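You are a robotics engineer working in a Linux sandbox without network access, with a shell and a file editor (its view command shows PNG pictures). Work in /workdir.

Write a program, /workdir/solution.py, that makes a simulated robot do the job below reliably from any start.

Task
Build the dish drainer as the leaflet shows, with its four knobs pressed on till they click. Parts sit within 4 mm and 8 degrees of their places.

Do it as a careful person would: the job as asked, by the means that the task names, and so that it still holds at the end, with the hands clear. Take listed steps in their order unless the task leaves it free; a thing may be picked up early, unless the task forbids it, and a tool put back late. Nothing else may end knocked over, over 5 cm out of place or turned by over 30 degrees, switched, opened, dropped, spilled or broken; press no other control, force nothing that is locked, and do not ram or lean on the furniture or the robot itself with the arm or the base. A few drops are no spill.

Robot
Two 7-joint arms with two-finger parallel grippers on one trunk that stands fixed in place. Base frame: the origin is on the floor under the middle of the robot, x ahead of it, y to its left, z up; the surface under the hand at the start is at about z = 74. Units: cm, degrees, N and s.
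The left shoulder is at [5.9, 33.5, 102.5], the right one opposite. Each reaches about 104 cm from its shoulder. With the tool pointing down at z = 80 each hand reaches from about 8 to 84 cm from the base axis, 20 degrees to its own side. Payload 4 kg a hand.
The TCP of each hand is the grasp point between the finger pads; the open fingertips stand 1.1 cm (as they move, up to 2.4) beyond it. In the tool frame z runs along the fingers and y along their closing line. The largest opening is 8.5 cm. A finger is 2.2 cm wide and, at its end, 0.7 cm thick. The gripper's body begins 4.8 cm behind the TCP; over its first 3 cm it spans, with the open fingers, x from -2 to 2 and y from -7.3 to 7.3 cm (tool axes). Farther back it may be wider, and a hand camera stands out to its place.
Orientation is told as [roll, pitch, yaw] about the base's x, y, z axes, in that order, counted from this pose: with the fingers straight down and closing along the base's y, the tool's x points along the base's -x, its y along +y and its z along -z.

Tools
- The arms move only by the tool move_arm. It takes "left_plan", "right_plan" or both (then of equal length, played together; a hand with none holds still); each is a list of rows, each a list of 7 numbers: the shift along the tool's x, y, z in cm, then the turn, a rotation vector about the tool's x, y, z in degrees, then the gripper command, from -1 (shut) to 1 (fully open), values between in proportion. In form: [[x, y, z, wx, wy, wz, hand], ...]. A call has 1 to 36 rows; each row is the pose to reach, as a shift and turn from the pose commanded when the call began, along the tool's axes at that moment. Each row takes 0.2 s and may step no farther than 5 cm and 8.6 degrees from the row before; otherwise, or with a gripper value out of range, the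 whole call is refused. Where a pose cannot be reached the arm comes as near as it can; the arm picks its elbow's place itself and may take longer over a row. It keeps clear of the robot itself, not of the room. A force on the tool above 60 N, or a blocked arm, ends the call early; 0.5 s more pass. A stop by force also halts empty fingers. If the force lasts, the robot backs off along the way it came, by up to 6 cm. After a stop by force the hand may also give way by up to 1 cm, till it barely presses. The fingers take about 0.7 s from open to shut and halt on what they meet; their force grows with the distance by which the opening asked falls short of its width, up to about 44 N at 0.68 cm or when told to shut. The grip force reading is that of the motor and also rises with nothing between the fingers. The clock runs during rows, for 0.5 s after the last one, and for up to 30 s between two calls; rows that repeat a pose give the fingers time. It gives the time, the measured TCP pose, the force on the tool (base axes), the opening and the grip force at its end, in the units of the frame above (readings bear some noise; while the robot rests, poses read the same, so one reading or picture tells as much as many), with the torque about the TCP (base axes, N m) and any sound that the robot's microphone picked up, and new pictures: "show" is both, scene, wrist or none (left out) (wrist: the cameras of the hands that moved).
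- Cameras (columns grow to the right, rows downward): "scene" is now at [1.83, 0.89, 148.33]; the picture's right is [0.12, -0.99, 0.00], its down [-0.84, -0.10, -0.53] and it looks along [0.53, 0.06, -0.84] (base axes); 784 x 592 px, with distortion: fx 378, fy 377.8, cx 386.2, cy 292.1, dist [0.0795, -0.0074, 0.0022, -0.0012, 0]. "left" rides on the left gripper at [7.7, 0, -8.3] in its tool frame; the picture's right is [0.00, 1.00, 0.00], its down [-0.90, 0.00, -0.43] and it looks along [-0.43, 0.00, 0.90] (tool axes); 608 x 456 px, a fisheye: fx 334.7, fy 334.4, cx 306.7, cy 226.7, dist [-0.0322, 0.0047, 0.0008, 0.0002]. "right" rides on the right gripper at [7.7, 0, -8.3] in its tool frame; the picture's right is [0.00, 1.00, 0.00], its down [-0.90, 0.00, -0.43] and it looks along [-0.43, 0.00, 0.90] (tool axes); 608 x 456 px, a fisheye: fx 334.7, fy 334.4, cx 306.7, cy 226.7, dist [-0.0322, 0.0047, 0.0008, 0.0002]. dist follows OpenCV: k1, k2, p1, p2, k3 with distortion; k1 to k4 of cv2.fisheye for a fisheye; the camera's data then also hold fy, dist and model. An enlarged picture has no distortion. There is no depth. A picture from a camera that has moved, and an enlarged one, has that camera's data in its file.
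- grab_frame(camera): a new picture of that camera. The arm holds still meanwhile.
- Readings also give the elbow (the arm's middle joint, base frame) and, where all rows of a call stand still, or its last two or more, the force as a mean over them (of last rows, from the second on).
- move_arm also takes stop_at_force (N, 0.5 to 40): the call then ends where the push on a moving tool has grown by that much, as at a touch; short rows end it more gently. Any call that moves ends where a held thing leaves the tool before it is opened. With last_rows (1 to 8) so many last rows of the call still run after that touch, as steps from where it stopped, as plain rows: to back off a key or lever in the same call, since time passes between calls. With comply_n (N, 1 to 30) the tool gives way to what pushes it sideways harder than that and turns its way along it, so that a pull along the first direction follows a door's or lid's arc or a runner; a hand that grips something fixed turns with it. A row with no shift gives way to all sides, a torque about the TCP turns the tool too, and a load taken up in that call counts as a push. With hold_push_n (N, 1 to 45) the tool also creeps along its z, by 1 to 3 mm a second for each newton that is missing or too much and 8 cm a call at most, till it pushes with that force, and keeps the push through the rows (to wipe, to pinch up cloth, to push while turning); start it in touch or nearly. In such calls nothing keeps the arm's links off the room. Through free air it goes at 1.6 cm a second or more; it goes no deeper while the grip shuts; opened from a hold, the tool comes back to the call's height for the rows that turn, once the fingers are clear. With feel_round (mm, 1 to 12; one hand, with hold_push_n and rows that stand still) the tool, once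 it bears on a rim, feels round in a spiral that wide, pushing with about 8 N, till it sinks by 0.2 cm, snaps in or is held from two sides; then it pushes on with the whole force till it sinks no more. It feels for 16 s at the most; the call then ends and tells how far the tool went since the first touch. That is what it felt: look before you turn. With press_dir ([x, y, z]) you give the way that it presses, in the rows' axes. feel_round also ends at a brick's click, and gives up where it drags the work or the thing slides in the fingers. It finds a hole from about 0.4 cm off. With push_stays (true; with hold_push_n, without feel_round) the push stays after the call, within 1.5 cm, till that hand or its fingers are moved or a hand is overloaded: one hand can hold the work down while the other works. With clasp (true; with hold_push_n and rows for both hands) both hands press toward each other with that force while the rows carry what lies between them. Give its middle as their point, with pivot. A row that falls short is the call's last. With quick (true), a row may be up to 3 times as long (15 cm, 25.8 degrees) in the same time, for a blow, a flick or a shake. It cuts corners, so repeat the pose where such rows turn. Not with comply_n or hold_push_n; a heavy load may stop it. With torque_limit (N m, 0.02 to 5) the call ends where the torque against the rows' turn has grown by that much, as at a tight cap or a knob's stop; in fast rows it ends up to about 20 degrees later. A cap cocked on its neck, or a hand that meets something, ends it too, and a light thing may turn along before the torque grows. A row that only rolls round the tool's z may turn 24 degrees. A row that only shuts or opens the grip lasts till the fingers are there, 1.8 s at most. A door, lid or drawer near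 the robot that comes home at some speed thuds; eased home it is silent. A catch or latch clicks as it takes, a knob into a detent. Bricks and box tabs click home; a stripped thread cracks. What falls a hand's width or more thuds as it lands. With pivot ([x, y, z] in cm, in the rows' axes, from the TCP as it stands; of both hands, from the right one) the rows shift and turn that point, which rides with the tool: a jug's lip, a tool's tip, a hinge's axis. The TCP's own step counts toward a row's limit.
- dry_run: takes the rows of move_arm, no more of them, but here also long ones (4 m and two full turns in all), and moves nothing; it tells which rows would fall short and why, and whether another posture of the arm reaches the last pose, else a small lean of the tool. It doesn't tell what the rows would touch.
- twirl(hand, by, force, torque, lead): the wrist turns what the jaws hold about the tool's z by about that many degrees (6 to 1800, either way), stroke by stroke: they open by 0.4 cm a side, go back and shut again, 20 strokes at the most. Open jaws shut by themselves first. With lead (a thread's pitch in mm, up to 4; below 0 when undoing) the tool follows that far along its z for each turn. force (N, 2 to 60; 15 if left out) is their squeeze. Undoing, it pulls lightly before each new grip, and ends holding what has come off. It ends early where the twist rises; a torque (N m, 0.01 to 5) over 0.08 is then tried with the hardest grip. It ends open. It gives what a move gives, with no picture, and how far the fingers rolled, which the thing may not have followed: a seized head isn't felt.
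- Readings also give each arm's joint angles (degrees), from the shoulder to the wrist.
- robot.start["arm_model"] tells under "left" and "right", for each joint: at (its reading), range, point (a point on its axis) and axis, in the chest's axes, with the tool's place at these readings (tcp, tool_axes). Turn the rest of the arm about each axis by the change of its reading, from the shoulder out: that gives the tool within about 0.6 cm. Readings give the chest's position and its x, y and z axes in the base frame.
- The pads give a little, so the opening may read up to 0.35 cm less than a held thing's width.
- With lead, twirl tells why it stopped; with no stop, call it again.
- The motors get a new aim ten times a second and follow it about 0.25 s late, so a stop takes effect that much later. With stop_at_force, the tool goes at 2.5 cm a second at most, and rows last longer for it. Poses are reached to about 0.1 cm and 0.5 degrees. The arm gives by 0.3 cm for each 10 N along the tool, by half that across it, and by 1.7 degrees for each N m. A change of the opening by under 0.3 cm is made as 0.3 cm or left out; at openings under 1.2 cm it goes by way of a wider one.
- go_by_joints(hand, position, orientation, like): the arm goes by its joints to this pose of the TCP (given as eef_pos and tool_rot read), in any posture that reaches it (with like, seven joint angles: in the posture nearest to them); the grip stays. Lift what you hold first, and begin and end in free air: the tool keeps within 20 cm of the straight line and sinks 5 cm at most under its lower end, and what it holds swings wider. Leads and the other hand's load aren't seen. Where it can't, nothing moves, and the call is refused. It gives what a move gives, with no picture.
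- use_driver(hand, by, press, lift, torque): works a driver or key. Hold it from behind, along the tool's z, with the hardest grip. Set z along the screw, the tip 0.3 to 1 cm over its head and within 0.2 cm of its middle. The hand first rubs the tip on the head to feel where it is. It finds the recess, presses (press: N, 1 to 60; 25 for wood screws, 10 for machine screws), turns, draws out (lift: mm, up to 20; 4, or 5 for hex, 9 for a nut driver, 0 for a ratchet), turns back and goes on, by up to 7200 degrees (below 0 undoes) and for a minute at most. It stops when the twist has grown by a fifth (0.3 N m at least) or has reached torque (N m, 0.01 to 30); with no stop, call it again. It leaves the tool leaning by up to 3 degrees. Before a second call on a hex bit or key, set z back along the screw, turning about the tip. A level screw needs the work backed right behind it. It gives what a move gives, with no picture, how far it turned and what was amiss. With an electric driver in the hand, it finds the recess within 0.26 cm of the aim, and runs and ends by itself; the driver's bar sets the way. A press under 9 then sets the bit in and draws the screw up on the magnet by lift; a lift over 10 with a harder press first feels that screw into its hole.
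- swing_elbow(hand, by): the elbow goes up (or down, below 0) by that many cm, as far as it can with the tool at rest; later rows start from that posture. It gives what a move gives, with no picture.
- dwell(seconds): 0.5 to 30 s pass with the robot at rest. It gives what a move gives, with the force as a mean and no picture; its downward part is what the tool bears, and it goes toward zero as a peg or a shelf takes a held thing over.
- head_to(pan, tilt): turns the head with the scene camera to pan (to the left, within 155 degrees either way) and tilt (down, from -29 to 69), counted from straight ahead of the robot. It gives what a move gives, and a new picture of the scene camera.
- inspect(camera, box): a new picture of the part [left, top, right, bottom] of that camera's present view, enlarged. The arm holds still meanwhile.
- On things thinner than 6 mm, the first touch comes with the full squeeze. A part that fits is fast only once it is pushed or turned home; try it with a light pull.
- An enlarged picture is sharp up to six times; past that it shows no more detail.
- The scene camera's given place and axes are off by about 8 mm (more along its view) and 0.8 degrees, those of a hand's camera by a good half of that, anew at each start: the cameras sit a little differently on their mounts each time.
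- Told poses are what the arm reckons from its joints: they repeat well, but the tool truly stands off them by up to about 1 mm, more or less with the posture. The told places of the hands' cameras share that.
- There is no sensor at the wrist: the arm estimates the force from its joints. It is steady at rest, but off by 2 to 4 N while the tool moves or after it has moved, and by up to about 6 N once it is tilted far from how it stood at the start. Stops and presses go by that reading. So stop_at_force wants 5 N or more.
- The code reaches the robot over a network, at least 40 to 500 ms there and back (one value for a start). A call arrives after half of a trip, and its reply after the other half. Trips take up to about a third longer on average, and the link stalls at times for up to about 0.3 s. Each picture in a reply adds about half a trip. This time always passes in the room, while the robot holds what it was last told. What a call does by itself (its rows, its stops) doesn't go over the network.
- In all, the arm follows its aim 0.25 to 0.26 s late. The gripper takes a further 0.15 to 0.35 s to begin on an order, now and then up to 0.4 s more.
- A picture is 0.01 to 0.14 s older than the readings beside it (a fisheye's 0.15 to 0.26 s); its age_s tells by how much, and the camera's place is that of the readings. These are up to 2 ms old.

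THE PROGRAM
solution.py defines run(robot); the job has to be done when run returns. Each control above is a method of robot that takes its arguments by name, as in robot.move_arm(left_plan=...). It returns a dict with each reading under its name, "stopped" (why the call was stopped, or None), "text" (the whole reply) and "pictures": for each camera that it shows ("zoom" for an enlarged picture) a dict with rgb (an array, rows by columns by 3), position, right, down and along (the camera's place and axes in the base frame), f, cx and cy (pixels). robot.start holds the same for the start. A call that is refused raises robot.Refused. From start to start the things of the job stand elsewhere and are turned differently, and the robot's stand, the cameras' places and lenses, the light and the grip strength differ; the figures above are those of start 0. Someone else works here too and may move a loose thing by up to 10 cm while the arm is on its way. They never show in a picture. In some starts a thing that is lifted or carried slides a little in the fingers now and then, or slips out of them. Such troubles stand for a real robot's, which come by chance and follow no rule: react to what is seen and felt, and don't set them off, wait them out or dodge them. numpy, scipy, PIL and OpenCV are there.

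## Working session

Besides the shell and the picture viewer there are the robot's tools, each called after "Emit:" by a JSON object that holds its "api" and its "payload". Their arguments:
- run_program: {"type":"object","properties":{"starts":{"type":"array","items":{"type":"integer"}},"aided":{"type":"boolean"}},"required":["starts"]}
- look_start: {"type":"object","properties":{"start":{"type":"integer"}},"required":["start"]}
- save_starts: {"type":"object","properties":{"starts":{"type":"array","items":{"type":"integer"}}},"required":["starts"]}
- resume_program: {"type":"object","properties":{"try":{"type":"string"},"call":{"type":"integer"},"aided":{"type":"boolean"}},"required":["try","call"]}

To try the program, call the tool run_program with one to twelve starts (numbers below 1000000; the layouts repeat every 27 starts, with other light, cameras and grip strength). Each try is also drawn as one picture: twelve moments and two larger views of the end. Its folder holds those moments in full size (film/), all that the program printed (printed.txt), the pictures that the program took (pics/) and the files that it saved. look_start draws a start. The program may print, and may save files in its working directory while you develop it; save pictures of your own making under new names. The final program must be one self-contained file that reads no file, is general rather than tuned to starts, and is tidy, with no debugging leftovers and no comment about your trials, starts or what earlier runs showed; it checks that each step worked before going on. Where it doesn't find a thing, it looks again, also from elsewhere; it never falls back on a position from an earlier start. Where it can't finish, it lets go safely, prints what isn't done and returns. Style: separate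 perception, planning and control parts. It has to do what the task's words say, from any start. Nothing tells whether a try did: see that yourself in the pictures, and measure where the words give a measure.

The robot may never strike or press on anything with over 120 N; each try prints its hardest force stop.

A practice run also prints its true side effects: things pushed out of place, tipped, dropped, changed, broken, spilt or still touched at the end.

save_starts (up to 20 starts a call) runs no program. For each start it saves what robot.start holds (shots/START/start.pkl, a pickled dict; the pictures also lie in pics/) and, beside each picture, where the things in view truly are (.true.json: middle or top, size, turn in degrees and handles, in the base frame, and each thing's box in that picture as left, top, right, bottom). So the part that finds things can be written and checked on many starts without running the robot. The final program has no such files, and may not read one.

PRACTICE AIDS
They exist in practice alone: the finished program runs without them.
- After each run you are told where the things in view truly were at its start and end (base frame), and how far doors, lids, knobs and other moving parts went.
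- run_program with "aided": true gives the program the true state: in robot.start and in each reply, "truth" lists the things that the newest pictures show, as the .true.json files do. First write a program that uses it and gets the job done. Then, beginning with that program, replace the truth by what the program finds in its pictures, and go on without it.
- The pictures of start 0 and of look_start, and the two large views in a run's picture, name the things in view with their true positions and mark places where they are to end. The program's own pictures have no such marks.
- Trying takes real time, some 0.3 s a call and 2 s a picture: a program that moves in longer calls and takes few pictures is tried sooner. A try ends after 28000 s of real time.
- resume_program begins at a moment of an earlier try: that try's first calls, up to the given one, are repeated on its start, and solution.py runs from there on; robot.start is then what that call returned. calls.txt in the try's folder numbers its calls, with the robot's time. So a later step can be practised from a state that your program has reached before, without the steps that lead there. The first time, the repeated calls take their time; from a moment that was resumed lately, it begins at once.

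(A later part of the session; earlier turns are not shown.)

```bash
cd /workdir; cat src/50_motion.py
```

```text
# ======================================================================================
# Planning: reach, room for the hand, paths
# ======================================================================================

DOWN = np.diag([-1.0, 1.0, -1.0])  # the tool's axes at roll, pitch and yaw 0
ROW_STEP, ROW_TURN = 4.0, 7.0
WIDE_OPEN = 8.5
MAST = Solids.rod((-2, 0, 70), (-2, 0, 145), 4) + Solids.rod((0, 0, 141), (0, 0, 156), 9)


def tool_pose(position, tilt, heading):
    return frame(position, rotation(tilt) @ rotation(heading * Z) @ DOWN)


def ramp(values, start, end):
    """0 up to the start, 1 at the end and endless beyond it."""
    share = np.maximum((values - start) / (end - start), 0)
    return np.where(share > 1, np.inf, share ** 2)


def signed_angle(a, b, about):
    return np.degrees(np.arctan2(dot(np.cross(a, b), about), dot(a, b)))


def joint_angles(links, hinges):
    """The twists and bends of a chain, from the directions of its four links and five hinges."""
    twists = [signed_angle(a, b, link) for a, b, link in zip(hinges, hinges[1:], links)]
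    bends = [signed_angle(a, b, hinge) for a, b, hinge in zip(links, links[1:], hinges[1:])]
    return np.stack([*itertools.chain(*zip(twists, bends)), twists[-1]], -1)


class Reach:
    """An arm's kinematics: which postures reach a pose, and how the joints follow a path."""
    SWIVELS = np.array([15.0, 35.0, -5.0, 55.0])  # how far outward the elbow may stand
    MARGINS = np.array([12, 8, 12, 5, 15, 4, 12])  # kept from the joints' limits
    THICKNESS = 5.5

    def __init__(self, start, side):
        model, chest = start["arm_model"][side], frame(start["chest position"], np.array(start["chest axes"]).T)
        self.at, self.limits = np.array(model["at"]), np.array(model["range"]).T
        self.points, self.axes = moved(chest, model["point"]), unit(model["axis"]) @ chest[:3, :3].T
        self.tool = chest @ frame(model["tcp"], Rotation.from_matrix(np.array(model["tool_axes"]).T).as_matrix())
        links = np.diff([*self.points[1::2], self.tool[:3, 3]], axis=0)
        self.upper_arm, self.forearm, self.hand = np.linalg.norm(links, axis=1)
        self.shoulder, self.outward = self.points[1], np.sign(self.points[1, 1])
        self.longest = self.upper_arm + self.forearm - 0.7
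        self.signs = np.ones(7)
        self.signs[::2] = np.sign(dot(self.axes[::2], np.array([Z, *links])))
        self.offsets = self.at - self.signs * joint_angles(self.axes[::2] * self.signs[::2, None],
                                                           [Y, *self.axes[1::2], self.tool[:3, 1]])
        self.parking = tool_pose((42, 48 * self.outward, 104), -30 * self.outward * X, -90 * self.outward)
        self.body = MAST

    def wrist(self, poses):
        return poses[..., :3, 3] - self.hand * poses[..., :3, 2]

    def chain(self, joints):
        """The tool's pose, and a point and the direction of each joint's axis."""
        turns = np.tile(np.eye(4), (7, 1, 1))
        turns[:, :3, :3] = rotation(self.axes * (joints - self.at)[:, None])
        turns[:, :3, 3] = self.points - dot(turns[:, :3, :3], self.points[:, None])
        turns = np.array(list(itertools.accumulate(turns, np.matmul)))
        return (turns[-1] @ self.tool, dot(turns[:, :3, :3], self.points[:, None]) + turns[:, :3, 3],
                dot(turns[:, :3, :3], self.axes[:, None]))

    def follow(self, joints, poses):
        """The joint angles at each pose of a path: the robot moves its joints as little as it can."""
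        found = []
        for pose in poses:
            for _ in range(2):
                tool, points, axes = self.chain(joints)
                slopes = np.hstack([np.cross(axes, tool[:3, 3] - points) / 30, axes]).T
                miss = [*np.degrees(pose[:3, 3] - tool[:3, 3]) / 30, *rotation_vector(pose[:3, :3] @ tool[:3, :3].T)]
                joints = joints + slopes.T @ np.linalg.solve(slopes @ slopes.T + 1e-5 * np.eye(6), miss)
            found.append(joints)
        return np.array(found)

    def spare(self, postures, solids):
        """What each posture has to spare: to the limits, to straight joints, in elbow height and in room."""
        corners = np.array([[*points[1::2], tool[:3, 3] - 14 * tool[:3, 2]]
                            for tool, points, _ in map(self.chain, postures)])
        spine = np.linspace(corners[:, :-1], corners[:, 1:], 8).reshape(-1, 3)
        gaps = (solids + self.body).distance(spine, 10).reshape(8, -1, 3).min((0, 2)) - self.THICKNESS - 1.5
        return np.c_[np.minimum(postures - self.limits[0], self.limits[1] - postures) - self.MARGINS,
                     postures[:, [3, 5]] - 12, corners[:, 1, 2] - self.shoulder[2] - 8, gaps]

    def can_take(self, joints, postures, solids):
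        """Whether the arm can go on from these joint angles through these postures."""
        spare = self.spare(np.vstack([joints, postures]), solids)
        return (spare[1:] >= np.minimum(spare[0] - 1, 0)).all() and (spare[-1] >= np.minimum(spare[0], 0)).all()

    def can_follow(self, joints, poses, solids):
        return self.can_take(joints, self.follow(joints, poses), solids)

    def starts_for(self, pose, onward, solids):
        """The postures at a pose from which the arm can go onward through further poses."""
        return (joints for joints in self.postures(pose)
                if (self.spare(np.vstack([joints, *self.follow(joints, onward)]), solids) >= 0).all())

    def _postures(self, poses):
        """Rough joint angles and their strain for each pose and swivel."""
        line = (self.wrist(poses) - self.shoulder)[:, None]
        length, way = np.linalg.norm(line, axis=-1, keepdims=True), unit(line)
        along = (self.upper_arm ** 2 - self.forearm ** 2 + length ** 2) / (2 * length)
        swivels = np.radians(self.SWIVELS)[:, None]
        aside = np.cos(swivels) * unit(Z - way[..., 2:] * way) + np.sin(swivels) * self.outward * unit(np.cross(Z, way))
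        elbow = along * way + aside * np.sqrt(np.maximum(self.upper_arm ** 2 - along ** 2, 1))
        links = [Z, unit(elbow), unit(line - elbow), poses[:, None, :3, 2]]
        hinges = [unit(np.cross(a, b)) for a, b in zip(links, links[1:])]
        hinges[0] = np.where(dot(hinges[0], hinges[1])[..., None] < -0.5, -hinges[0], hinges[0])
        joints = (self.offsets + self.signs * joint_angles(links, [Y, *hinges, poses[:, None, :3, 1]]) + 180) % 360 - 180
        margins = np.minimum(joints - self.limits[0], self.limits[1] - joints) - self.MARGINS
        return joints, (ramp(-margins, -np.array([40, 20, 40, 12, 50, 18, 40]), -2).sum(-1)
                        + ramp(-joints[..., 5], -35, -15) + 2 * ramp(length[..., 0], self.longest - 5, self.longest)
                        + 0.15 * np.arange(len(self.SWIVELS)) + np.abs(joints[..., 6]) / 1000)

    def strain(self, poses):
        """How near the arm is to its limits at each pose: 0 at ease, endless out of reach."""
        return self._postures(poses)[1].min(1)

    def postures(self, pose):
        """Joint angles that put the tool at a pose, the easiest first."""
        joints, strains = (found[0] for found in self._postures(pose[None]))
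        return [self.follow(joints[i], [pose])[0] for i in np.argsort(strains) if np.isfinite(strains[i])]

    def solids(self, joints):
        """The arm without its hand."""
        corners = [self.shoulder - 30 * Z, *self.chain(joints)[1][1::2]]
        return sum((Solids.rod(a, b, self.THICKNESS) for a, b in zip(corners, corners[1:])), Solids())

    def leaned_into_reach(self, pose):
        """The pose, leaned about the TCP as far as is needed to bring the wrist within reach."""
        axis = unit(np.cross(pose[:3, 3] - self.shoulder, Z))
        for _ in range(30):
            length = np.linalg.norm(self.wrist(pose) - self.shoulder)
            if 30 <= length <= self.longest:
                break
            pose = frame(pose[:3, 3], rotation(axis if length > 30 else -axis) @ pose[:3, :3])
        return pose


def reaches_of(start):
    """Both arms' kinematics, each keeping clear of the other arm as it stands when parked."""
    reaches = {side: Reach(start, side) for side in ("left", "right")}
    for reach, other in itertools.permutations(reaches.values()):
        reach.body += (other.solids(other.postures(other.parking)[0])
                       + sum(hand_solids(WIDE_OPEN), Solids()).at(other.parking))
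    return reaches


@functools.lru_cache(None)
def hand_points(opening):
    """Points on the hand in the tool frame, the gap that each should keep, and balls that enclose them."""
    skins = [solids.skin(spacing) for solids, spacing in zip(hand_solids(opening), (0.6, 1.0, 2.0, 1.4))]
    points, gaps = np.vstack(skins), np.repeat((0.04, 0.25, 0.9, 0.7), [len(skin) for skin in skins])
    ball = np.unique(points // (5, 4, 3), axis=0, return_inverse=True)[1].ravel()
    centres = np.array([points[ball == i].mean(0) for i in range(ball.max() + 1)])
    radii = np.zeros(len(centres))
    np.maximum.at(radii, ball, np.linalg.norm(points - centres[ball], axis=1) + gaps)
    return points, gaps, ball, centres, radii


def room(solids, pose, opening, load=None, enough=1.0):
    """The least spare gap between the solids and the hand with its load, as far as it is below enough."""
    points, gaps, ball, centres, radii = hand_points(round(opening, 1))
    close = (solids.distance(moved(pose, centres), 6.0) - radii < enough)[ball]
    spare = [enough]
    if close.any():
        spare.append((solids.distance(moved(pose, points[close]), enough + 1) - gaps[close]).min())
    if load is not None:
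        spare.append(solids.distance(moved(pose, load), enough).min())
    return min(spare)


def has_room(solids, poses, opening, spare=0.0):
    return all(room(solids, pose, opening, enough=spare) >= spare for pose in poses)


def straight(start, end, step=ROW_STEP, turn_step=ROW_TURN):
    """Poses from one, not included, to another."""
    way, twist = end[:3, 3] - start[:3, 3], rotation_vector(end[:3, :3] @ start[:3, :3].T)
    count = int(max(np.linalg.norm(way) / step, np.linalg.norm(twist) / turn_step)) + 1
    return [frame(start[:3, 3] + share * way, rotation(share * twist) @ start[:3, :3])
            for share in np.arange(1, count + 1) / count]


def through(start, *corners, step=ROW_STEP):
    return [pose for a, b in zip((start, *corners), corners) for pose in straight(a, b, step)]


def attitude(pose):
    """A tool pose's tilt and heading."""
    tilt = swing(-Z, pose[:3, 2])
    ahead = -rotation(-tilt) @ pose[:3, 0]
    return tilt, np.degrees(np.arctan2(ahead[1], ahead[0]))


def within_reach(reach, start, poses):
    """A path with the tool leaned where the arm would fall short; its end stays."""
    path = [start]
    for pose in [reach.leaned_into_reach(pose) for pose in poses[:-1]] + [poses[-1]]:
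        if max(difference(path[-1], pose)) > 0.02:
            path += straight(path[-1], pose)
    return path[1:] or [poses[-1]]


def crossing(reach, start, end, height, bow, long_way):
    """Poses that go up to a height, across in a bow toward the robot, and down to the end."""
    (tilt, heading), (last_tilt, last_heading) = attitude(start), attitude(end)
    roll = (last_heading - heading + 180) % 360 - 180
    roll -= 360 * np.sign(roll) * long_way
    first, last = (np.array([*pose[:2, 3], max(height, pose[2, 3])]) for pose in (start, end))
    turning = np.hypot(roll, np.linalg.norm(last_tilt - tilt))
    count = int(max((np.linalg.norm(last - first) + 2 * abs(bow)) / ROW_STEP, turning / ROW_TURN) * 1.05) + 1
    across = [tool_pose(first + share * (last - first) - bow * np.sin(np.pi * share) * X,
                        tilt + share * (last_tilt - tilt), heading + share * roll)
              for share in np.arange(1, count + 1) / count]
    return within_reach(reach, start, straight(start, frame(first, start[:3, :3])) + across + straight(across[-1], end))


def find_path(reach, joints, start, end, solids, opening, load=None, onward=()):
    """The lowest crossing that keeps clear of the solids and lets the arm go onward, or None."""
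    around = solids + reach.body
    least = min(room(around, pose, opening, load) for pose in (start, end)) - 0.1
    failures = collections.Counter()

    def is_clear(pose):
        aside = min(np.linalg.norm(pose[:2, 3] - p[:2, 3]) for p in (start, end))
        return room(around, pose, opening, load) >= min(1.0, least + 0.2 * aside)

    for backs, bow, rise, long_way in itertools.product(((0, 0), (0, 8), (8, 0), (8, 8)), (0, 10, -10),
                                                        (0, 2, 4, 7, 10, 14, 19, 26, 34), (False, True)):
        if failures[long_way, bow] < 2:
            first, last = (pose @ shift(0, 0, -back) for pose, back in zip((start, end), backs))
            height = min(start[2, 3], end[2, 3]) + rise
            path = straight(start, first) + crossing(reach, first, last, height, bow, long_way) + straight(last, end)
            if not reach.can_follow(joints, [*path, *onward], Solids()):
                failures[long_way, bow] += 1
            elif (all(is_clear(pose) for a, b in zip([start] + path, path) for pose in straight(a, b, 1.5, 3.0))
                  and reach.can_follow(joints, path, solids)):
                return path
    return None


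def find_swing(reach, joints, start, end, solids, opening, onward=()):
    """A way to a new posture: poses up into free air, postures there, and poses down to the end; or None."""
    around = solids + reach.body

    def climb(posture, pose, back, height):
        clear = pose @ shift(0, 0, -back)
        path = within_reach(reach, pose, through(pose, clear, raised(clear, max(height - clear[2, 3], 0))))
        postures = reach.follow(posture, path)
        least = room(around, pose, opening, enough=0.5) - 0.1
        if reach.can_take(posture, postures, solids) and has_room(around, path, opening, least):
            return path, postures[-1]
        return None

    goals = list(reach.starts_for(end, onward, solids))
    home = reach.postures(reach.parking)[:1]
    for via, height, goal in itertools.product(([], home), (98, 106, 114), goals):
        up, down = (climb(posture, pose, 0, height) or climb(posture, pose, 10, height)
                    for posture, pose in ((joints, start), (goal, end)))
        if up and down:
            corners = [up[1], *via, down[1]]
            stages = [stage for a, b in zip(corners, corners[1:])
                      for stage in np.linspace(a, b, int(np.abs(b - a).max() / 60) + 2)[1:]]
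            sweep = np.vstack([np.linspace(a, b, 9)[1:] for a, b in zip([up[1]] + stages, stages)])
            if (reach.can_take(up[1], sweep, solids)
                    and has_room(around, [reach.chain(posture)[0] for posture in sweep], opening, 2.0)):
                return up[0], stages, down[0][::-1] + [end]
    return None
```

```bash
cd /workdir; cat src/55_grips.py
```

```text
# ======================================================================================
# Planning: grips, stops on the way, viewpoints
# ======================================================================================

@dataclass(eq=False)
class Grip:
    """A way to hold a part."""
    tool: np.ndarray    # the tool's pose in the part's frame
    anchor: np.ndarray  # the point of the part between the pads
    width: float
    spare: float        # how much wider the fingers open
    cost: float
    firm: bool          # good for putting the part into its seat


def grip(anchor, closing, lean, bite, width, spare, cost=0.0, firm=True, roll=np.eye(3)):
    """Fingers that lean about their closing line and end by the bite beyond the anchor."""
    along, closing = roll @ rotation(lean * closing) @ -Z, roll @ closing
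    tool = frame(anchor + (bite - fingertip_reach(width)) * along,
                 np.array([np.cross(closing, along), closing, along]).T)
    return Grip(tool, np.array(anchor, float), width, spare, cost, firm)


def both_leans(table):
    return [(sign * lean, *rest) for lean, *rest in table for sign in {1, -1 if lean else 1}]


def shallow_bite(radius, lean):
    """The deepest bite that leaves a finger's corner above the surface on which a rod lies."""
    return (radius - 0.08 - 1.1 * abs(np.cos(np.radians(lean)))) / abs(np.sin(np.radians(lean)))


def hoop_grips():
    grips = [grip((0, 0, HOOP_BAR), Y, lean, bite, 1.0, 1.4, abs(roll) / 45 + (bite < 0.9), abs(roll) < 60,
                  rotation(roll * X))
             for roll in (0, 25, -25, 50, -50, 70, -70, 90, -90, 115, -115) for lean in (0, 15, -15, 30, -30)
             for bite in ([0.95, 0.42] if lean == 0 else [0.95])]
    grips += [grip((HOOP_SPAN, 0, 3.6), side * X, lean, bite, 1.0, 1.6, 1.5 + (bite < 0.9), roll=rotation(roll * Z))
              for lean in (45, -45, 60, -60, 90, -90, 120, -120) for side in (1, -1)
              for roll in (0, 30, -30, 60, -60, 90)
              for bite in ([0.9, shallow_bite(0.5, lean)] if roll == 0 else [0.9])]
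    return [g for g in grips if has_room(HOOP.solids, [g.tool], g.width + g.spare)]


def cup_grips():
    table = [(0, 7.0, 1.6), (15, 6.6, 1.4), (30, 6.3, 1.3), (45, 5.3, 1.2), (60, 5.0, 1.2), (90, 4.2, 1.2),
             (135, 3.2, 1.2)]
    return [grip(height * Z, Y, lean, bite, 5.6, 1.9, firm=abs(lean) <= 45) for lean, height, bite in both_leans(table)]


def post_grips():
    table = [(0, 6.6, 1.2), (15, 6.5, 1.2), (30, 6.2, 1.1), (45, 5.6, 1.0), (60, 5.0, 1.0), (90, 4.2, 1.0),
             (135, 2.6, 1.0)]
    table += [(lean, 4.4, shallow_bite(0.8, lean)) for lean in (45, 60, 90, 120, 135)]
    return [grip(height * Z, Y, lean, bite, 1.6, 1.9, cost=float(bite < 0.9))
            for lean, height, bite in both_leans(table)]


def rail_grips():
    table = [(0, 1.0), (0, 0.4), (15, 0.8), (15, 0.15), (30, 0.6)]
    grips = [grip((x, 0, 0.5), Y, lean, bite, 2.4, 1.5, abs(x) / 8 + (bite < 0.5))
             for lean, bite in both_leans(table) for x in (0, 3, -3, 6, -6, 11, -11)]
    return grips + [grip((x, 0, 0.5), Y, 0, 1.0, 1.0, 1.6, 2.0, False, rotation(roll * X))
                    for roll in (90, -90) for x in (0, 5, -5)]


def knob_grips():
    table = [(0, 0.55), (15, 0.45), (35, 0.2), (45, 0.05), (60, 0.5), (75, 0.7), (90, 0.9), (105, 0.7),
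             (120, 0.5), (135, 0.05), (145, 0.2), (165, 0.45)]
    grips = [grip(0.9 * Z, Y, lean, bite, 2.2, 1.8, (bite < 0.4) + (bite < 0.1) + 1.5 * (lean != 0), abs(lean) <= 15)
             for lean, bite in both_leans(table) + [(180, 0.55)]]
    grips += [grip(0.9 * Z, Y, lean, -0.35, 2.2, 1.8, 5.0, False) for lean in (0, 180)]
    grips += [grip(height * Z, Y, lean, 0.6, 2.2, 1.8, 3.0, False) for lean in (90, -90) for height in (0, 1.8)]
    return grips + [grip(0.9 * Z, Y, 0, bite, 1.8, 1.8, cost, False, rotation(roll * X)) for roll in (90, -90)
                    for bite, cost in ((0.6, 2.0), (0.15, 3.0), (-0.25, 4.0), (-0.58, 7.0))]


GRIPS = {HOOP: hoop_grips(), CUP: cup_grips(), POST: post_grips(), RAIL: rail_grips(), KNOB: knob_grips()}
APPROACH = 7.0  # from how far the fingers come straight at a part
LIFT = 2.5      # how far a part is lifted straight out
HOVER = 1.2     # how far a part is held over what it goes into


def equivalents(shape, pose):
    """The poses in which a part looks and fits the same as in this one."""
    if shape is RAIL and pose[2, 2] < -0.5:
        pose = pose @ shift(0, 0, RAIL_THICKNESS) @ turn(X, 180)
    if shape in ROUND and abs(pose[2, 2]) < 0.999:
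        pose = pose @ turn(Z, np.degrees(np.arctan2(pose[2, 1], pose[2, 0])))
    return np.array([pose @ turn(Z, spin) for spin in range(0, 360, 15 if shape in ROUND else 180)])


def flat_places(part, scene):
    """Free spots on the table and the trays where a part can be stood or laid down."""
    shape, solids = part.shape, scene.obstacles(part)
    radius = min(shape.radius, 6.0) + 0.7
    grid = [(x, y, TRAY_TOP) for x in range(-12, 13, 3) for y in range(-9, 10, 3)]
    points = [point for tray in scene.trays for point in moved(tray.pose, grid)]
    points += [point for point, bare in scene.bare_spots if bare > radius + 2.5]
    spots, places = [], []
    for point in points:
        deck, floor = scene.deck_under(point)
        edge = np.vstack([r * ring(radius, 1.0) for r in (radius, radius / 2, 0)]) + (*point[:2], floor + 0.6)
        if (deck is not scene.board and all(np.linalg.norm(point - spot) > 5.5 for spot in spots)
                and solids.distance(edge).min() > 0.5 and all(scene.floor(p) == floor for p in edge[::6])):
            spots.append(point)
            poses = [laid_down(shape, Z, 0, point, floor)] if shape in (CUP, KNOB) else []
            poses += [laid_down(shape, {HOOP: Y, RAIL: Z}.get(shape, X), yaw, point, floor) for yaw in range(0, 360, 45)]
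            places += [Place(shape, deck, inverse(deck.pose) @ pose) for pose in poses]
    return places


@dataclass
class Hold:
    """A hand on a part: where the part is, how wide the fingers open, and which way the part can leave."""
    pose: np.ndarray
    opening: float
    way_out: np.ndarray
    depth: float
    cost: float
    blockers: list

    def lift(self, clearance):
        """The shift that takes the part out of what holds it, and so much farther."""
        return frame(self.way_out * (self.depth + clearance))


@dataclass
class Leg:
    """One carry: a part is taken and set down."""
    part: Part
    place: Place
    side: str
    grip: Grip
    pick: Hold
    put: Hold
    onward: list  # roughly the tool's path from where the fingers come at the part
    cost: float   # of the whole route that begins with this leg


def check_hold(part, pose, place, grip, scene, movable):
    """Whether there is room to bring the hand to a part at this pose and to take the part away."""
    tool = pose @ grip.tool
    depth = place.depth if place else 0.0
    free = [other for other in scene.parts if other is not part and not (depth and other.place)]

    def fit_among(solids, loose_solids):
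        ways = [Z] if depth else [Z, -tool[:3, 2]]
        for (way, spare) in itertools.product(ways, (grip.spare, grip.spare / 2)):
            lifts = [frame(way * (depth + rise)) for rise in (HOVER, 3.5)]
            if (has_room(solids, [tool @ shift(0, 0, -back) for back in (0, 2, 4, APPROACH)], grip.width + spare)
                    and has_room(solids, [tool] + [lift @ tool for lift in lifts], grip.width)
                    and all(loose_solids.distance(moved(lift @ pose, part.shape.skin)).min() > -0.2
                            for lift in [frame(0.4 * way)] + lifts)):
                return Hold(pose, grip.width + spare, way, depth, 0.6 * (spare < grip.spare) + 0.6 * (way[2] < 1), [])
        return None

    def fit_without(others):
        return fit_among(scene.obstacles(part, *others), sum((p.solids for p in free if p not in others), Solids()))

    hold = fit_without([])
    if hold or not movable or not fit_without(movable):
        return hold
    blockers = list(movable)
    for other in movable:
        if fit_without([p for p in blockers if p is not other]):
            blockers.remove(other)
    hold = fit_without(blockers)
    hold.blockers, hold.cost = blockers, hold.cost + 10 * len(blockers)
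    return hold


def rehearse(reach, grip, pick, put, solids):
    """A path on which the arm can do a whole carry, or None."""
    take, leave, back = pick.pose @ grip.tool, put.pose @ grip.tool, shift(0, 0, -APPROACH)
    lifted, hover = pick.lift(LIFT) @ take, put.lift(HOVER) @ leave
    for long_way in (False, True):
        path = (through(take @ back, take, lifted)
                + crossing(reach, lifted, hover, max(lifted[2, 3], hover[2, 3]) + 6, 0, long_way)
                + through(hover, leave, leave @ back))
        if next(reach.starts_for(take @ back, path, solids), None) is not None:
            return path
    return None


class Planner:
    """Chooses arms, grips and stops on the way that bring a part to a place."""
    LEG_COST, MOST_LEGS, STEEPEST = 4.0, 4, 64.0

    def __init__(self, scene, reaches):
        self.scene, self.reaches = scene, reaches
        self.shunned = []  # (side, tool pose, cost) where things went wrong
        self.efforts = {}

    def effort(self, side, tools):
        """The cost of holding the tool at each of these poses."""
        tilts = angle(tools[..., :3, 2], -Z)
        costs = np.where(tilts < self.STEEPEST, 1.5 * (tilts / 45) ** 2, np.inf)
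        costs[np.isfinite(costs)] += self.reaches[side].strain(tools[np.isfinite(costs)])
        return costs

    def hold_costs(self, shape, poses):
        """For each arm and grip, the cost of holding a part at each of its equivalent poses."""
        tools = poses @ np.array([g.tool for g in GRIPS[shape]])[:, None]
        key = shape, poses[0].tobytes()
        if key not in self.efforts:
            self.efforts[key] = np.array([self.effort(side, tools) + [[g.cost / 2] for g in GRIPS[shape]]
                                          for side in self.reaches], np.float32)
        costs = self.efforts[key].copy()
        for side, tool, cost in self.shunned:
            if np.linalg.norm(tool[:3, 3] - poses[0, :3, 3]) < 15:
                alike = ((tools[..., :3, :3] * tool[:3, :3]).sum((-1, -2)) > 2.9)
                alike &= np.linalg.norm(tools[..., :3, 3] - tool[:3, 3], axis=-1) < 2
                costs[list(self.reaches).index(side), alike] += cost
        return costs.reshape(-1, len(poses))

    def _route(self, costs, tolls, goals):
        """The cheapest way from node 0 to a goal, as its cost and (node, hold) for each pick and put."""
        arrived = np.where(np.arange(len(costs)) == 0, 0.0, np.inf)
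        best, layers = (np.inf, []), []
        for _ in range(self.MOST_LEGS):
            taking = arrived[:, None] + costs
            putting = taking.min(0) + costs + self.LEG_COST + tolls[:, None]
            arrived = putting.min(1)
            layers.append((taking.argmin(0), putting.argmin(1)))
            node = goals[np.argmin(arrived[goals])]
            if arrived[node] < best[0]:
                best = (arrived[node], [])
                for sources, holds in reversed(layers):
                    best[1][:0] = [(sources[holds[node]], holds[node]), (node, holds[node])]
                    node = best[1][0][0]
        return best

    def first_leg(self, part, goals, stops=(), movable=()):
        """The first carry of the cheapest route of a part to one of the goals, or None."""
        shape, grips, places = part.shape, GRIPS[part.shape], [part.place, *stops, *goals]
        poses = np.array([equivalents(shape, pose) for pose in [part.pose] + [place.pose for place in places[1:]]])
        costs = np.array([self.hold_costs(shape, spins) for spins in poses])
        holds = list(itertools.product(self.reaches, grips))
        seats = [node for node, place in enumerate(places) if node and place in self.scene.seats]
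        costs[np.ix_(seats, [not g.firm for _, g in holds])] = np.inf
        tolls = 0.02 * sum(np.linalg.norm(poses[:, 0, :2, 3] - poses[end, 0, :2, 3], axis=1) for end in (0, -1))
        cheapest, checked, paths, solids = costs.min(-1), {}, {}, self.scene.obstacles(part)
        while True:
            cost, route = self._route(cheapest, tolls, np.arange(len(places) - len(goals), len(places)))
            route = [(node, hold, np.argmin(costs[node, hold])) for node, hold in route]
            if not route:
                return None
            end = next((end for end in route if end not in checked), None)
            pair = next((pair for pair in zip(route[::2], route[1::2]) if paths.get(pair) is None), None)
            if end:
                node, hold, spin = end
                checked[end] = check_hold(part, poses[node, spin], places[node], holds[hold][1], self.scene, movable)
                costs[end] += checked[end].cost if checked[end] else np.inf
            elif pair:
                side, chosen = holds[pair[0][1]]
                paths[pair] = rehearse(self.reaches[side], chosen, checked[pair[0]], checked[pair[1]], solids)
                end = max(pair, key=lambda end: costs[end])
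                costs[end] += 0 if paths[pair] else np.inf
            else:
                return Leg(part, places[route[1][0]], *holds[route[0][1]], checked[route[0]], checked[route[1]],
                           paths[tuple(route[:2])], cost)
            cheapest[end[:2]] = costs[end[:2]].min()

    def stops(self, part):
        scene = self.scene
        holders = [place for place in scene.rests + scene.seats if place.shape is part.shape and not scene.occupant(place)]
        return [place for place in holders if not place.pins] + flat_places(part, scene)

    def aside(self, part, away_from, distance):
        """The first carry that takes a part to a free rest, or to a flat place well away from some points."""
        places = [place for place in self.stops(part) if place in self.scene.rests or (
            not place.depth and np.linalg.norm((away_from - place.pose[:3, 3])[:, :2], axis=1).min() > distance)]
        return self.first_leg(part, places) if places else None

    def hemmed_in(self, part):
        """Whether the hands could not take this part once the drainer's frame stands."""
        later = copy.copy(self.scene)
        later.parts = later.of_shape(KNOB) + [Part(s.shape, s.pose, s) for s in later.seats if s.shape is not KNOB]
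        return Planner(later, self.reaches).aside(part, part.skin, 0) is None

    def blockers(self, part):
        """The fewest parts that have to give way before this one can be taken."""
        scene = self.scene
        pinned = [pin for other in scene.parts if other.place for pin in other.place.pins]
        movable = [other for other in scene.parts if other is not part and not other.clicked
                   and other.place not in pinned and np.linalg.norm(other.middle - part.middle) < 30]
        leg = self.first_leg(part, self.stops(part), movable=movable)
        return leg.pick.blockers if leg else []

    def next_leg(self, parts, seats):
        """The next carry toward filling one of these seats, the hardest to reach first; or None."""
        def hardness(seat):
            tools = equivalents(seat.shape, seat.pose) @ GRIPS[seat.shape][0].tool
            return min(9.0, self.effort(nearest, tools).min()) + 0.01 * seat.pose[0, 3] + 0.02 * np.linalg.norm(
                seat.pose[:3, 3] - middle)

        def cheapest(legs):
            return min((leg for leg in legs if leg), key=lambda leg: leg.cost + 2 * bool(leg.part.place), default=None)

        middle = np.mean([part.middle for part in parts], axis=0)
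        nearest = min(self.reaches, key=lambda side: np.linalg.norm(self.reaches[side].shoulder - middle))
        for seat in sorted(seats, key=hardness, reverse=True):
            leg = cheapest(self.first_leg(part, [seat]) for part in parts)
            if not leg or leg.cost > 2.5 * self.LEG_COST:
                leg = cheapest(self.first_leg(part, [seat], [s for s in self.stops(part) if s is not seat])
                               for part in parts)
            if leg:
                return leg
        return None


def viewpoints(reach, mount, point, distance):
    """Tool poses within reach from which the hand's camera sees a point from this far, with their strains."""
    tilts = [0 * X] + [tilt * way for tilt in (22, 44) for way in ring(1, 1)[::2]]
    poses = np.array([tool_pose((0, 0, 0), tilt, heading) for tilt in tilts for heading in range(0, 360, 30)])
    cameras = poses @ mount
    poses[:, :3, 3] = point - distance * cameras[:, :3, :3] @ unit([0, -0.2, 1]) - cameras[:, :3, 3]
    return [(pose, strain) for pose, strain in zip(poses, reach.strain(poses)) if strain < 1.5]


def tip_of(post):
    return moved(post, POST_LENGTH * Z)


def way_in(shape, seated, depth, posts):
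    """The poses through which a part goes down into its place, over the pins of these posts as they lean."""
    if shape is KNOB and posts:
        over = frame(tip_of(posts[0]), seated[:3, :3])
        return [raised(over, 0.5), raised(over, -0.4), raised(seated, -0.3)]
    if not posts:
        return [raised(seated, depth + 0.5), raised(seated, -0.4)]
    near, far = sorted((tip_of(post) for post in posts), key=lambda tip: tip @ seated[:3, 0])

    def spanning(hole_over, near_height, far_height):
        along = unit(far + far_height * Z - near - near_height * Z)
        middle = (near + near_height * Z + RAIL_HOLE * along, far + far_height * Z - RAIL_HOLE * along)[hole_over]
        return frame(middle, rotation(swing(seated[:3, 0], along)) @ seated[:3, :3])

    return [spanning(0, 0.5, 1.4), spanning(0, -0.55, 0.35), spanning(1, -0.55, 0.35), spanning(1, -0.7, -0.6),
            raised(seated, 0.7), raised(seated, -0.4)]
```

```bash
cd /workdir; cat src/70_rig.py src/75_looking.py
```

```text
# ======================================================================================
# Control: arms and cameras
# ======================================================================================

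class Mishap(Exception):
    """A step did not go as planned; the job looks again and goes on."""


class Slipped(Mishap):
    """The part is no longer in the hand."""


class Stuck(Exception):
    """The job cannot go on."""


class Arm:
    """One arm with its gripper."""

    def __init__(self, robot, readings, side, reach):
        self.robot, self.readings, self.side, self.reach = robot, readings, side, reach
        self.opening = WIDE_OPEN
        self.held_width = None
        self.heard_click = False

    @property
    def pose(self):
        turned = Rotation.from_euler("xyz", self.readings[self.side + "_tool_rot"], degrees=True)
        return frame(self.readings[self.side + "_eef_pos"], turned.as_matrix() @ DOWN)

    @property
    def width(self):
        return self.readings[self.side + "_grip_width"]

    @property
    def joints(self):
        return np.array(self.readings[self.side + "_joint angles"])

    def solids(self, with_camera=True):
        pads, links, body, camera = hand_solids(self.width)
        hand = pads + links + body + (camera if with_camera else Solids())
        return hand.at(self.pose) + self.reach.solids(self.joints)

    def is_at(self, pose, distance=0.5, degrees=2.0):
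        return all(np.less(difference(self.pose, pose), (distance, degrees)))

    def _rows(self, poses):
        command = float(np.clip(2 * self.opening / WIDE_OPEN - 1, -1, 1))
        steps = inverse(self.pose) @ np.array(poses)
        return [[*map(float, step[:3, 3]), *map(float, rotation_vector(step[:3, :3])), command] for step in steps]

    def move(self, poses, opening=None, ask_first=False, **options):
        """Follows poses that lie a row apart, and tells whether it got through them without a stop."""
        self.opening = self.opening if opening is None else opening
        poses = list(poses)
        while poses:
            poses = straight(self.pose, poses[0], 4.5, 8.0) + poses[1:]
            rows = list(itertools.takewhile(lambda row: np.linalg.norm(row[3:6]) < 120, self._rows(poses[:36])))
            plan = {self.side + "_plan": rows}
            if ask_first and "fall short" in self.robot.dry_run(**plan)["text"]:
                return False
            reply = self.robot.move_arm(**plan, **options)
            self.readings.update(reply)
            self.heard_click |= any(sound in str(reply.get("heard")) for sound in ("snap", "click"))
            if self.held_width and (self.width < self.held_width - 0.3 or "left the tool" in str(reply["stopped"])):
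                self.held_width = None
                raise Slipped("the part slipped out of the fingers")
            if reply["stopped"]:
                return False
            poses = poses[len(rows):]
        return True

    def go(self, *poses, step=ROW_STEP, **options):
        """Goes in straight lines through these poses."""
        return self.move(through(self.pose, *poses, step=step), **options)

    def swing_to(self, joints):
        """Goes by the joints to a posture, and tells whether it got there."""
        pose = self.reach.chain(joints)[0]
        turned = Rotation.from_matrix(pose[:3, :3] @ DOWN).as_euler("xyz", degrees=True)
        with contextlib.suppress(self.robot.Refused):
            self.readings.update(self.robot.go_by_joints(hand=self.side, position=pose[:3, 3].tolist(),
                                                         orientation=turned.tolist(), like=joints.tolist()))
        return np.abs(self.joints - joints).max() < 20

    def set_fingers(self, opening):
        self.held_width = None
        self.move([self.pose], opening)

    def press_down(self, force, rows=3, **options):
        down = [float(c) for c in -Z @ self.pose[:3, :3]]
        self.move([self.pose] * rows, hold_push_n=force, press_dir=down, **options)


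class Camera:
    """The head's camera or a hand's, giving enlarged pictures of chosen places."""

    def __init__(self, robot, name, lens, arms):
        self.robot, self.name, self.lens, self.arms = robot, name, lens, arms
        self.arm = arms.get(name)
        self.told_mount = inverse(self._carrier()) @ self._told(lens)
        self.correction, self.white = np.eye(4), np.zeros(3)

    def _carrier(self):
        return self.arm.pose if self.arm else np.eye(4)

    @staticmethod
    def _told(picture):
        axes = np.array([picture["right"], picture["down"], picture["along"]], float).T
        return frame(picture["position"], Rotation.from_matrix(axes).as_matrix())

    @property
    def mount(self):
        return self.told_mount @ self.correction

    @property
    def size(self):
        return np.array(self.lens["rgb"].shape[1::-1])

    def _pixels(self, points):
        """Where points lie in the plain picture, near enough for choosing a part to enlarge."""
        local = moved(inverse(self._carrier() @ self.mount), points)
        off_axis = np.arctan2(np.linalg.norm(local[:, :2], axis=1), local[:, 2])
        radius = off_axis if self.lens["model"] == "fisheye" else np.tan(np.minimum(off_axis, 1.1))
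        radius = radius * (1 + self.lens["dist"][0] * radius ** 2)
        return unit(local[:, :2]) * radius[:, None] * self.lens["f"] + (self.lens["cx"], self.lens["cy"])

    def look(self, points, margin):
        """An enlarged picture of these points with a margin round them."""
        points = np.reshape(points, (-1, 3))
        corners = np.concatenate([points + margin * sign * axis for axis in (X, Y, Z) for sign in (-1, 1)])
        pixels = np.clip(self._pixels(corners), 0, self.size)
        half = np.minimum(np.maximum(np.ptp(pixels, axis=0), self.size / 6), self.size) / 2
        middle = np.clip((pixels.min(0) + pixels.max(0)) / 2, half, self.size - half)
        box = [int(edge) for edge in (*(middle - half), *(middle + half))]
        picture = self.robot.inspect(camera=self.name, box=box)["pictures"]["zoom"]
        told = frame((self._carrier() @ self.told_mount)[:3, 3], self._told(picture)[:3, :3])
        in_front = sum((arm.solids(arm is not self.arm) for arm in self.arms.values()), Solids())
        return View(picture, told @ self.correction, in_front, self.white)


class Rig:
    """The robot's arms and cameras, moving about in the scene."""

    def __init__(self, robot, scene):
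        self.robot, self.scene = robot, scene
        readings = dict(robot.start)
        self.arms = {side: Arm(robot, readings, side, reach) for side, reach in reaches_of(robot.start).items()}
        self.cameras = {side: Camera(robot, side, robot.start["pictures"][side], self.arms) for side in self.arms}

    def open_the_view(self):
        """Takes the hands to the sides, high over the table, and aims the head at it."""
        self.park()
        lens = self.robot.head_to(pan=0, tilt=58)["pictures"]["scene"]
        self.cameras["scene"] = Camera(self.robot, "scene", lens, self.arms)

    def travel(self, arm, pose, opening=None, part=None, solids=None, onward=()):
        """Moves a hand, with the part that it holds, clear of everything to a pose from which it can go onward."""
        solids, width = solids or self.scene.obstacles(part), max(arm.width, opening or 0)
        load = part and moved(inverse(arm.pose), part.skin)
        path = find_path(arm.reach, arm.joints, arm.pose, pose, solids, width, load, onward)
        if path and arm.move(path, opening, ask_first=True) and arm.is_at(pose):
            return
        up, postures, down = not part and find_swing(arm.reach, arm.joints, arm.pose, pose, solids, width, onward) or ([],) * 3
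        if not (up and arm.move(up, opening) and all(map(arm.swing_to, postures))
                and arm.move(down, ask_first=True) and arm.is_at(pose)):
            raise Mishap("there is no free way for the hand")

    def park(self, but=None, solids=None):
        for arm in self.arms.values():
            if arm is not but and not arm.is_at(arm.reach.parking, 2, 5):
                self.travel(arm, arm.reach.parking, solids=solids)
# ======================================================================================
# Control: looking
# ======================================================================================

# The support above which a part is taken to be where it was fitted.
CONVINCING = {HOOP: 0.5, CUP: 0.5, POST: 0.4, RAIL: 0.45, KNOB: 0.5}


class Lookout:
    """Points the cameras, and keeps the scene up to date."""
    MIDDLE, REACH = (52.0, 2.0), (38.0, 66.0)  # the part of the table that is searched

    def __init__(self, rig, scene):
        self.rig, self.scene = rig, scene
        self.first_map = None
        self.phantoms = []  # sightings on which the fingers shut in vain

    @property
    def head(self):
        return self.rig.cameras["scene"]

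    @property
    def middle(self):
        return np.array([*self.MIDDLE, self.scene.level])

    def overview(self):
        return self.head.look(self.middle + np.array([(-1, -1, 0), (-1, 1, 0), (1, 0, 0)]) * (*self.REACH, 0), 0)

    def map_of(self, view):
        return TopView(view, self.middle + 1.5 * Z, self.REACH, 0.25)

    # -- At the start

    def find_board(self):
        """Finds the board with the head's camera, whose told pose is a few cm off."""
        for aside in (0, 25, -25, 45, -45):
            middle = self.middle + aside * Y
            view = self.head.look(middle, 32)
            pose = sight_board(view, frame(middle), Solids(), (30, 20), range(0, 360, 3))
            if pose is not None:
                heading = np.degrees(np.arctan2(pose[1, 0], pose[0, 0]))
                middle = view.on_level(pose[:3, 3] - view.eye, self.scene.level)
                self.scene.board = Body(BOARD, frame(middle, rotation(heading * Z)))
                return
        raise Stuck("the board is not in sight")

    def calibrate_head(self):
        view = self.head.look(self.scene.board.skin, 4)
        found = calibrate([view], self.scene.board.pose, Solids(), 0, 0, (0.8, 0.8, 1.5))
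        if found is None:
            raise Stuck("the head's camera does not make out the board")
        self.head.correction = self.head.correction @ found[0]
        self.head.white = self.head.white + shades_of_board(view, self.scene.board.pose)

    def calibrate_hand(self, arm):
        """Finds how a hand's camera sits on its mount from views of the board, and gives the board's pose."""
        camera, board = self.rig.cameras[arm.side], self.scene.board
        solids = self.scene.obstacles() + Solids.box(frame(self.middle), (200, 200, 27))
        choices = [[pose for pose, strain in viewpoints(arm.reach, camera.mount, board.middle, distance)
                    if strain < 0.7 and angle(pose[:3, 2], -Z) < 30 and has_room(solids, [pose], WIDE_OPEN, 2.0)]
                   for distance in (36, 28)]
        visited, views = [arm.reach.parking], []
        for count in (5, 3):
            for i in range(count):
                visited.append(max(choices[i % 2] or choices[0],
                                   key=lambda pose: min(difference(pose, other)[1] for other in visited)))
            for pose in sorted(visited[-count:], key=lambda pose: arm.reach.postures(pose)[0][6]):
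                with contextlib.suppress(Mishap):
                    self.rig.travel(arm, pose, solids=solids)
                    views.append(camera.look(board.skin, 2))
            found = len(views) >= 4 and calibrate(views, board.pose, Solids(), (2, 2, 0.4), 2, 0.5)
            if found:
                camera.correction = found[0]
                camera.white = np.median([shades_of_board(view, found[1]) for view in views], axis=0)
                self.rig.park(solids=solids)
                return found[1]
        raise Stuck(f"the {arm.side} hand's camera does not make out the board")

    def calibrate_cameras(self):
        scene = self.scene
        self.find_board()
        self.calibrate_head()
        scene.leaflet = find_leaflet(self.overview(), self.middle + 20 * X, (20, 30))
        first, second = (self.calibrate_hand(arm) for arm in self.rig.arms.values())
        halfway = rotation(rotation_vector(second[:3, :3] @ first[:3, :3].T) / 2)
        scene.board.pose = frame((first[:3, 3] + second[:3, 3]) / 2, halfway @ first[:3, :3])
        scene.table.pose[2, 3] = scene.board.pose[2, 3]
        self.calibrate_head()

    def take_stock(self):
        """Finds the leaflet, the trays with what they hold, and the green parts."""
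        scene, view = self.scene, self.overview()
        scene.seats = seats_on(scene.board)
        scene.leaflet = find_leaflet(view, self.middle + 20 * X, (20, 30))
        for tray in filter(None, (find_tray(shape, view, self.middle, self.REACH) for shape in (HOOP_TRAY, POST_TRAY))):
            near = self.head.look(tray.skin, 4)
            tray.pose = refine(tray.shape, tray.pose, [near], scene.solids(), (0.2, 0.2, 0), (0, 0, 0.5)).pose
            scene.trays.append(tray)
            scene.rests += rests_on(tray)
        scene.parts = [Part(rest.shape, rest.pose, rest, examined=True) for rest in scene.rests]
        self.first_map = self.map_of(view)
        for shape in (CUP, KNOB):
            self.note_green_parts(shape, self.first_map)
        scene.bare_spots = bare_spots(self.first_map, scene)

    def note_green_parts(self, shape, top):
        """Adds the missing cups or knobs that a map shows to the scene, as seen from afar."""
        scene = self.scene
        for spot in likely_spots(shape, top, unexplained(shape, top, scene), None, scene.missing(shape)):
            view = self.head.look(spot, shape.radius + 4)
            best = locate(shape, RESTING[shape], [view], spot, 1 + shape.radius, scene.floor(spot), scene.solids())[0]
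            if best.support > 0.25:
                scene.parts.append(Part(shape, best.pose))

    # -- One part

    def look_closely(self, point, size, drawback, solids):
        """A hand's picture of what lies round a point, from the free direction with the least drawback."""
        around = point + np.vstack([0 * Z, 0.5 * min(size, 5) * ring(1, 1)[::4]]) + 0.5 * Z
        obstacles, choices = self.scene.obstacles(), []
        for arm, distance in itertools.product(self.rig.arms.values(), (17 + size, 25 + size)):
            mount = self.rig.cameras[arm.side].mount
            for pose, strain in viewpoints(arm.reach, mount, point, distance):
                eye = (pose @ mount)[:3, 3]
                choices.append((strain + drawback(unit(eye - point)) + 4 * solids.hide(eye, around).mean()
                                + distance / 12 + np.dot(difference(arm.pose, pose), (0.01, 0.002)), arm, pose))
        for _, arm, pose in sorted(choices, key=lambda choice: choice[0]):
            if has_room(obstacles, [pose], WIDE_OPEN, 1.5) and pose[2, 3] > point[2] + 7:
                with contextlib.suppress(Mishap):
                    self.rig.park(but=arm)
                    self.rig.travel(arm, pose, WIDE_OPEN)
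                    return self.rig.cameras[arm.side].look(point, size + 1)
        raise Mishap("no hand can look there")

    def sight(self, shape, spot, reach, solids, keep=None):
        """The best sighting of a part near a spot from two close views, or None if it does not convince."""
        size = shape.radius + min(reach, 5)
        views = [self.look_closely(spot, size, lambda way: angle(way, Z) / 40, solids), self.head.look(spot, size + 1)]
        sightings = []
        for ups in (RESTING[shape], LEANING[shape]):
            sightings += locate(shape, ups, views, spot, reach, self.scene.floor(spot), solids, keep)
            sightings = [s for s in sightings if all(shape.gap(s.pose, p.pose) > 1 for p in self.phantoms if p.shape is shape)]
            sightings.sort(key=lambda sighting: -sighting.evidence)
            if sightings and sightings[0].support > CONVINCING[shape] + 0.2:
                break
        if not sightings or sightings[0].support < CONVINCING[shape] - 0.15:
            return None
        pose = sightings[0].pose
        first = unit(views[0].eye - spot)

        def drawback(way):
            from_end = min(angle(way, pose[:3, 2]), angle(way, -pose[:3, 2])) if shape in ROUND else 0
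            return abs(angle(way, first) - 45) / 20 + max(from_end - 45, 0) / 10

        views.append(self.look_closely(moved(pose, shape.middle), shape.radius + 2, drawback, solids))
        best = max((refine(shape, pose, views, solids, 0.3, 4) for sighting in sightings[:3]
                    for pose in either_way(shape, sighting.pose)), key=lambda sighting: sighting.evidence)
        if best.support < CONVINCING[shape]:
            return None
        rested = come_to_rest(shape, best.pose, self.scene)
        return best if rested is None else refine(shape, rested, views, solids, (0.1, 0.1, 0), (0, 0, 2))

    def examine(self, part):
        """Measures a part from near by; one that is not there is struck from the scene."""
        sighting = self.sight(part.shape, part.middle, 3, self.scene.solids(part))
        if sighting:
            self.scene.settle(part, sighting.pose)
        else:
            self.scene.parts.remove(part)

    def confirm(self, part, views, shifts, turns):
        """Corrects a part's pose from pictures, and tells whether they show it there."""
        sighting = refine(part.shape, part.pose, views, self.scene.solids(part), shifts, turns)
        if sighting.support >= CONVINCING[part.shape]:
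            self.scene.settle(part, sighting.pose)
        return sighting.support >= CONVINCING[part.shape]

    def find(self, shape, near):
        """Searches for a missing part: with the head's camera, and then with the hands' all over the table."""
        scene = self.scene
        self.rig.park()
        tried = []

        def search_map(top, earlier):
            marked = unexplained(shape, top, scene, earlier)
            for spot in likely_spots(shape, top, marked, near, 6 if earlier else 2):
                if all(np.linalg.norm(spot - other) > 3 for other in tried):
                    tried.append(spot)
                    with contextlib.suppress(Mishap):
                        sighting = self.sight(shape, spot, shape.radius + 1, scene.solids())
                        if sighting:
                            scene.parts.append(Part(shape, sighting.pose))
                            scene.settle(scene.parts[-1], sighting.pose)
                            return True
            return False

        if search_map(self.map_of(self.overview()), self.first_map):
            return
        points = [scene.board.middle + (x, y, 0) for x in (-10, 10) for y in (0, -18, 18, -40, 40)]
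        if near is not None:
            points = sorted([np.array([*near[:2], scene.level + 2])] + points, key=lambda p: np.linalg.norm(p - near))
        for point in points:
            with contextlib.suppress(Mishap):
                view = self.look_closely(point, 16, lambda way: angle(way, Z) / 20, scene.solids())
                if search_map(self.map_of(view), None):
                    return
        raise Stuck(f"a {shape.name} is nowhere to be seen")

    # -- Keeping track

    def follow_board(self):
        """Corrects the poses of the board and of what is built on it."""
        board, solids = self.scene.board, self.scene.solids(self.scene.board)
        view = self.head.look(board.skin, 2)
        view.doubt = 0
        sighting = refine(BOARD, board.pose, [view], solids, (0.2, 0.2, 0), (0, 0, 0.5))
        if sighting.support < 0.5:
            self.rig.park()
            view = self.head.look(board.skin, 12)
            rough = search(BOARD, turned_about(board.pose, range(-45, 46, 2)), view, 12, 1)[0]
            sighting = refine(BOARD, rough, [view], Solids(), (0.3, 0.3, 0), (0, 0, 1))
        if sighting.support >= 0.5:
            self.scene.move_board(sighting.pose)

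    def follow_cups(self):
        """Loose cups may have been moved, and they are tall enough to be in the hands' way."""
        loose = [cup for cup in self.scene.of_shape(CUP) if not cup.place]
        for cup in loose:
            view = self.head.look(cup.skin, 2)
            sighting = Sighting.of(CUP, cup.pose, [view], self.scene.solids(cup))
            if sighting.seen > 0.3 and refine(CUP, cup.pose, [view], self.scene.solids(cup), 0.2, 1).support < 0.4:
                self.scene.parts.remove(cup)
        if self.scene.missing(CUP):
            self.note_green_parts(CUP, self.map_of(self.overview()))

    def review(self, near=None):
        """Checks the parts round a point, or all built-in ones; those that do not show are to be examined."""
        scene = self.scene
        self.rig.park()
        self.follow_board()
        of_board = [camera.look(scene.board.skin + 5 * Z, 6) for camera in self.rig.cameras.values()]
        for part in scene.parts:
            if part.place in scene.seats if near is None else np.linalg.norm((part.skin - near)[:, :2], axis=1).min() < 14:
                views = of_board if part.place in scene.seats else [self.head.look(part.skin, 2)]
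                examined = part.examined
                part.examined = self.confirm(part, views, 0.15, 1.0) and examined
```

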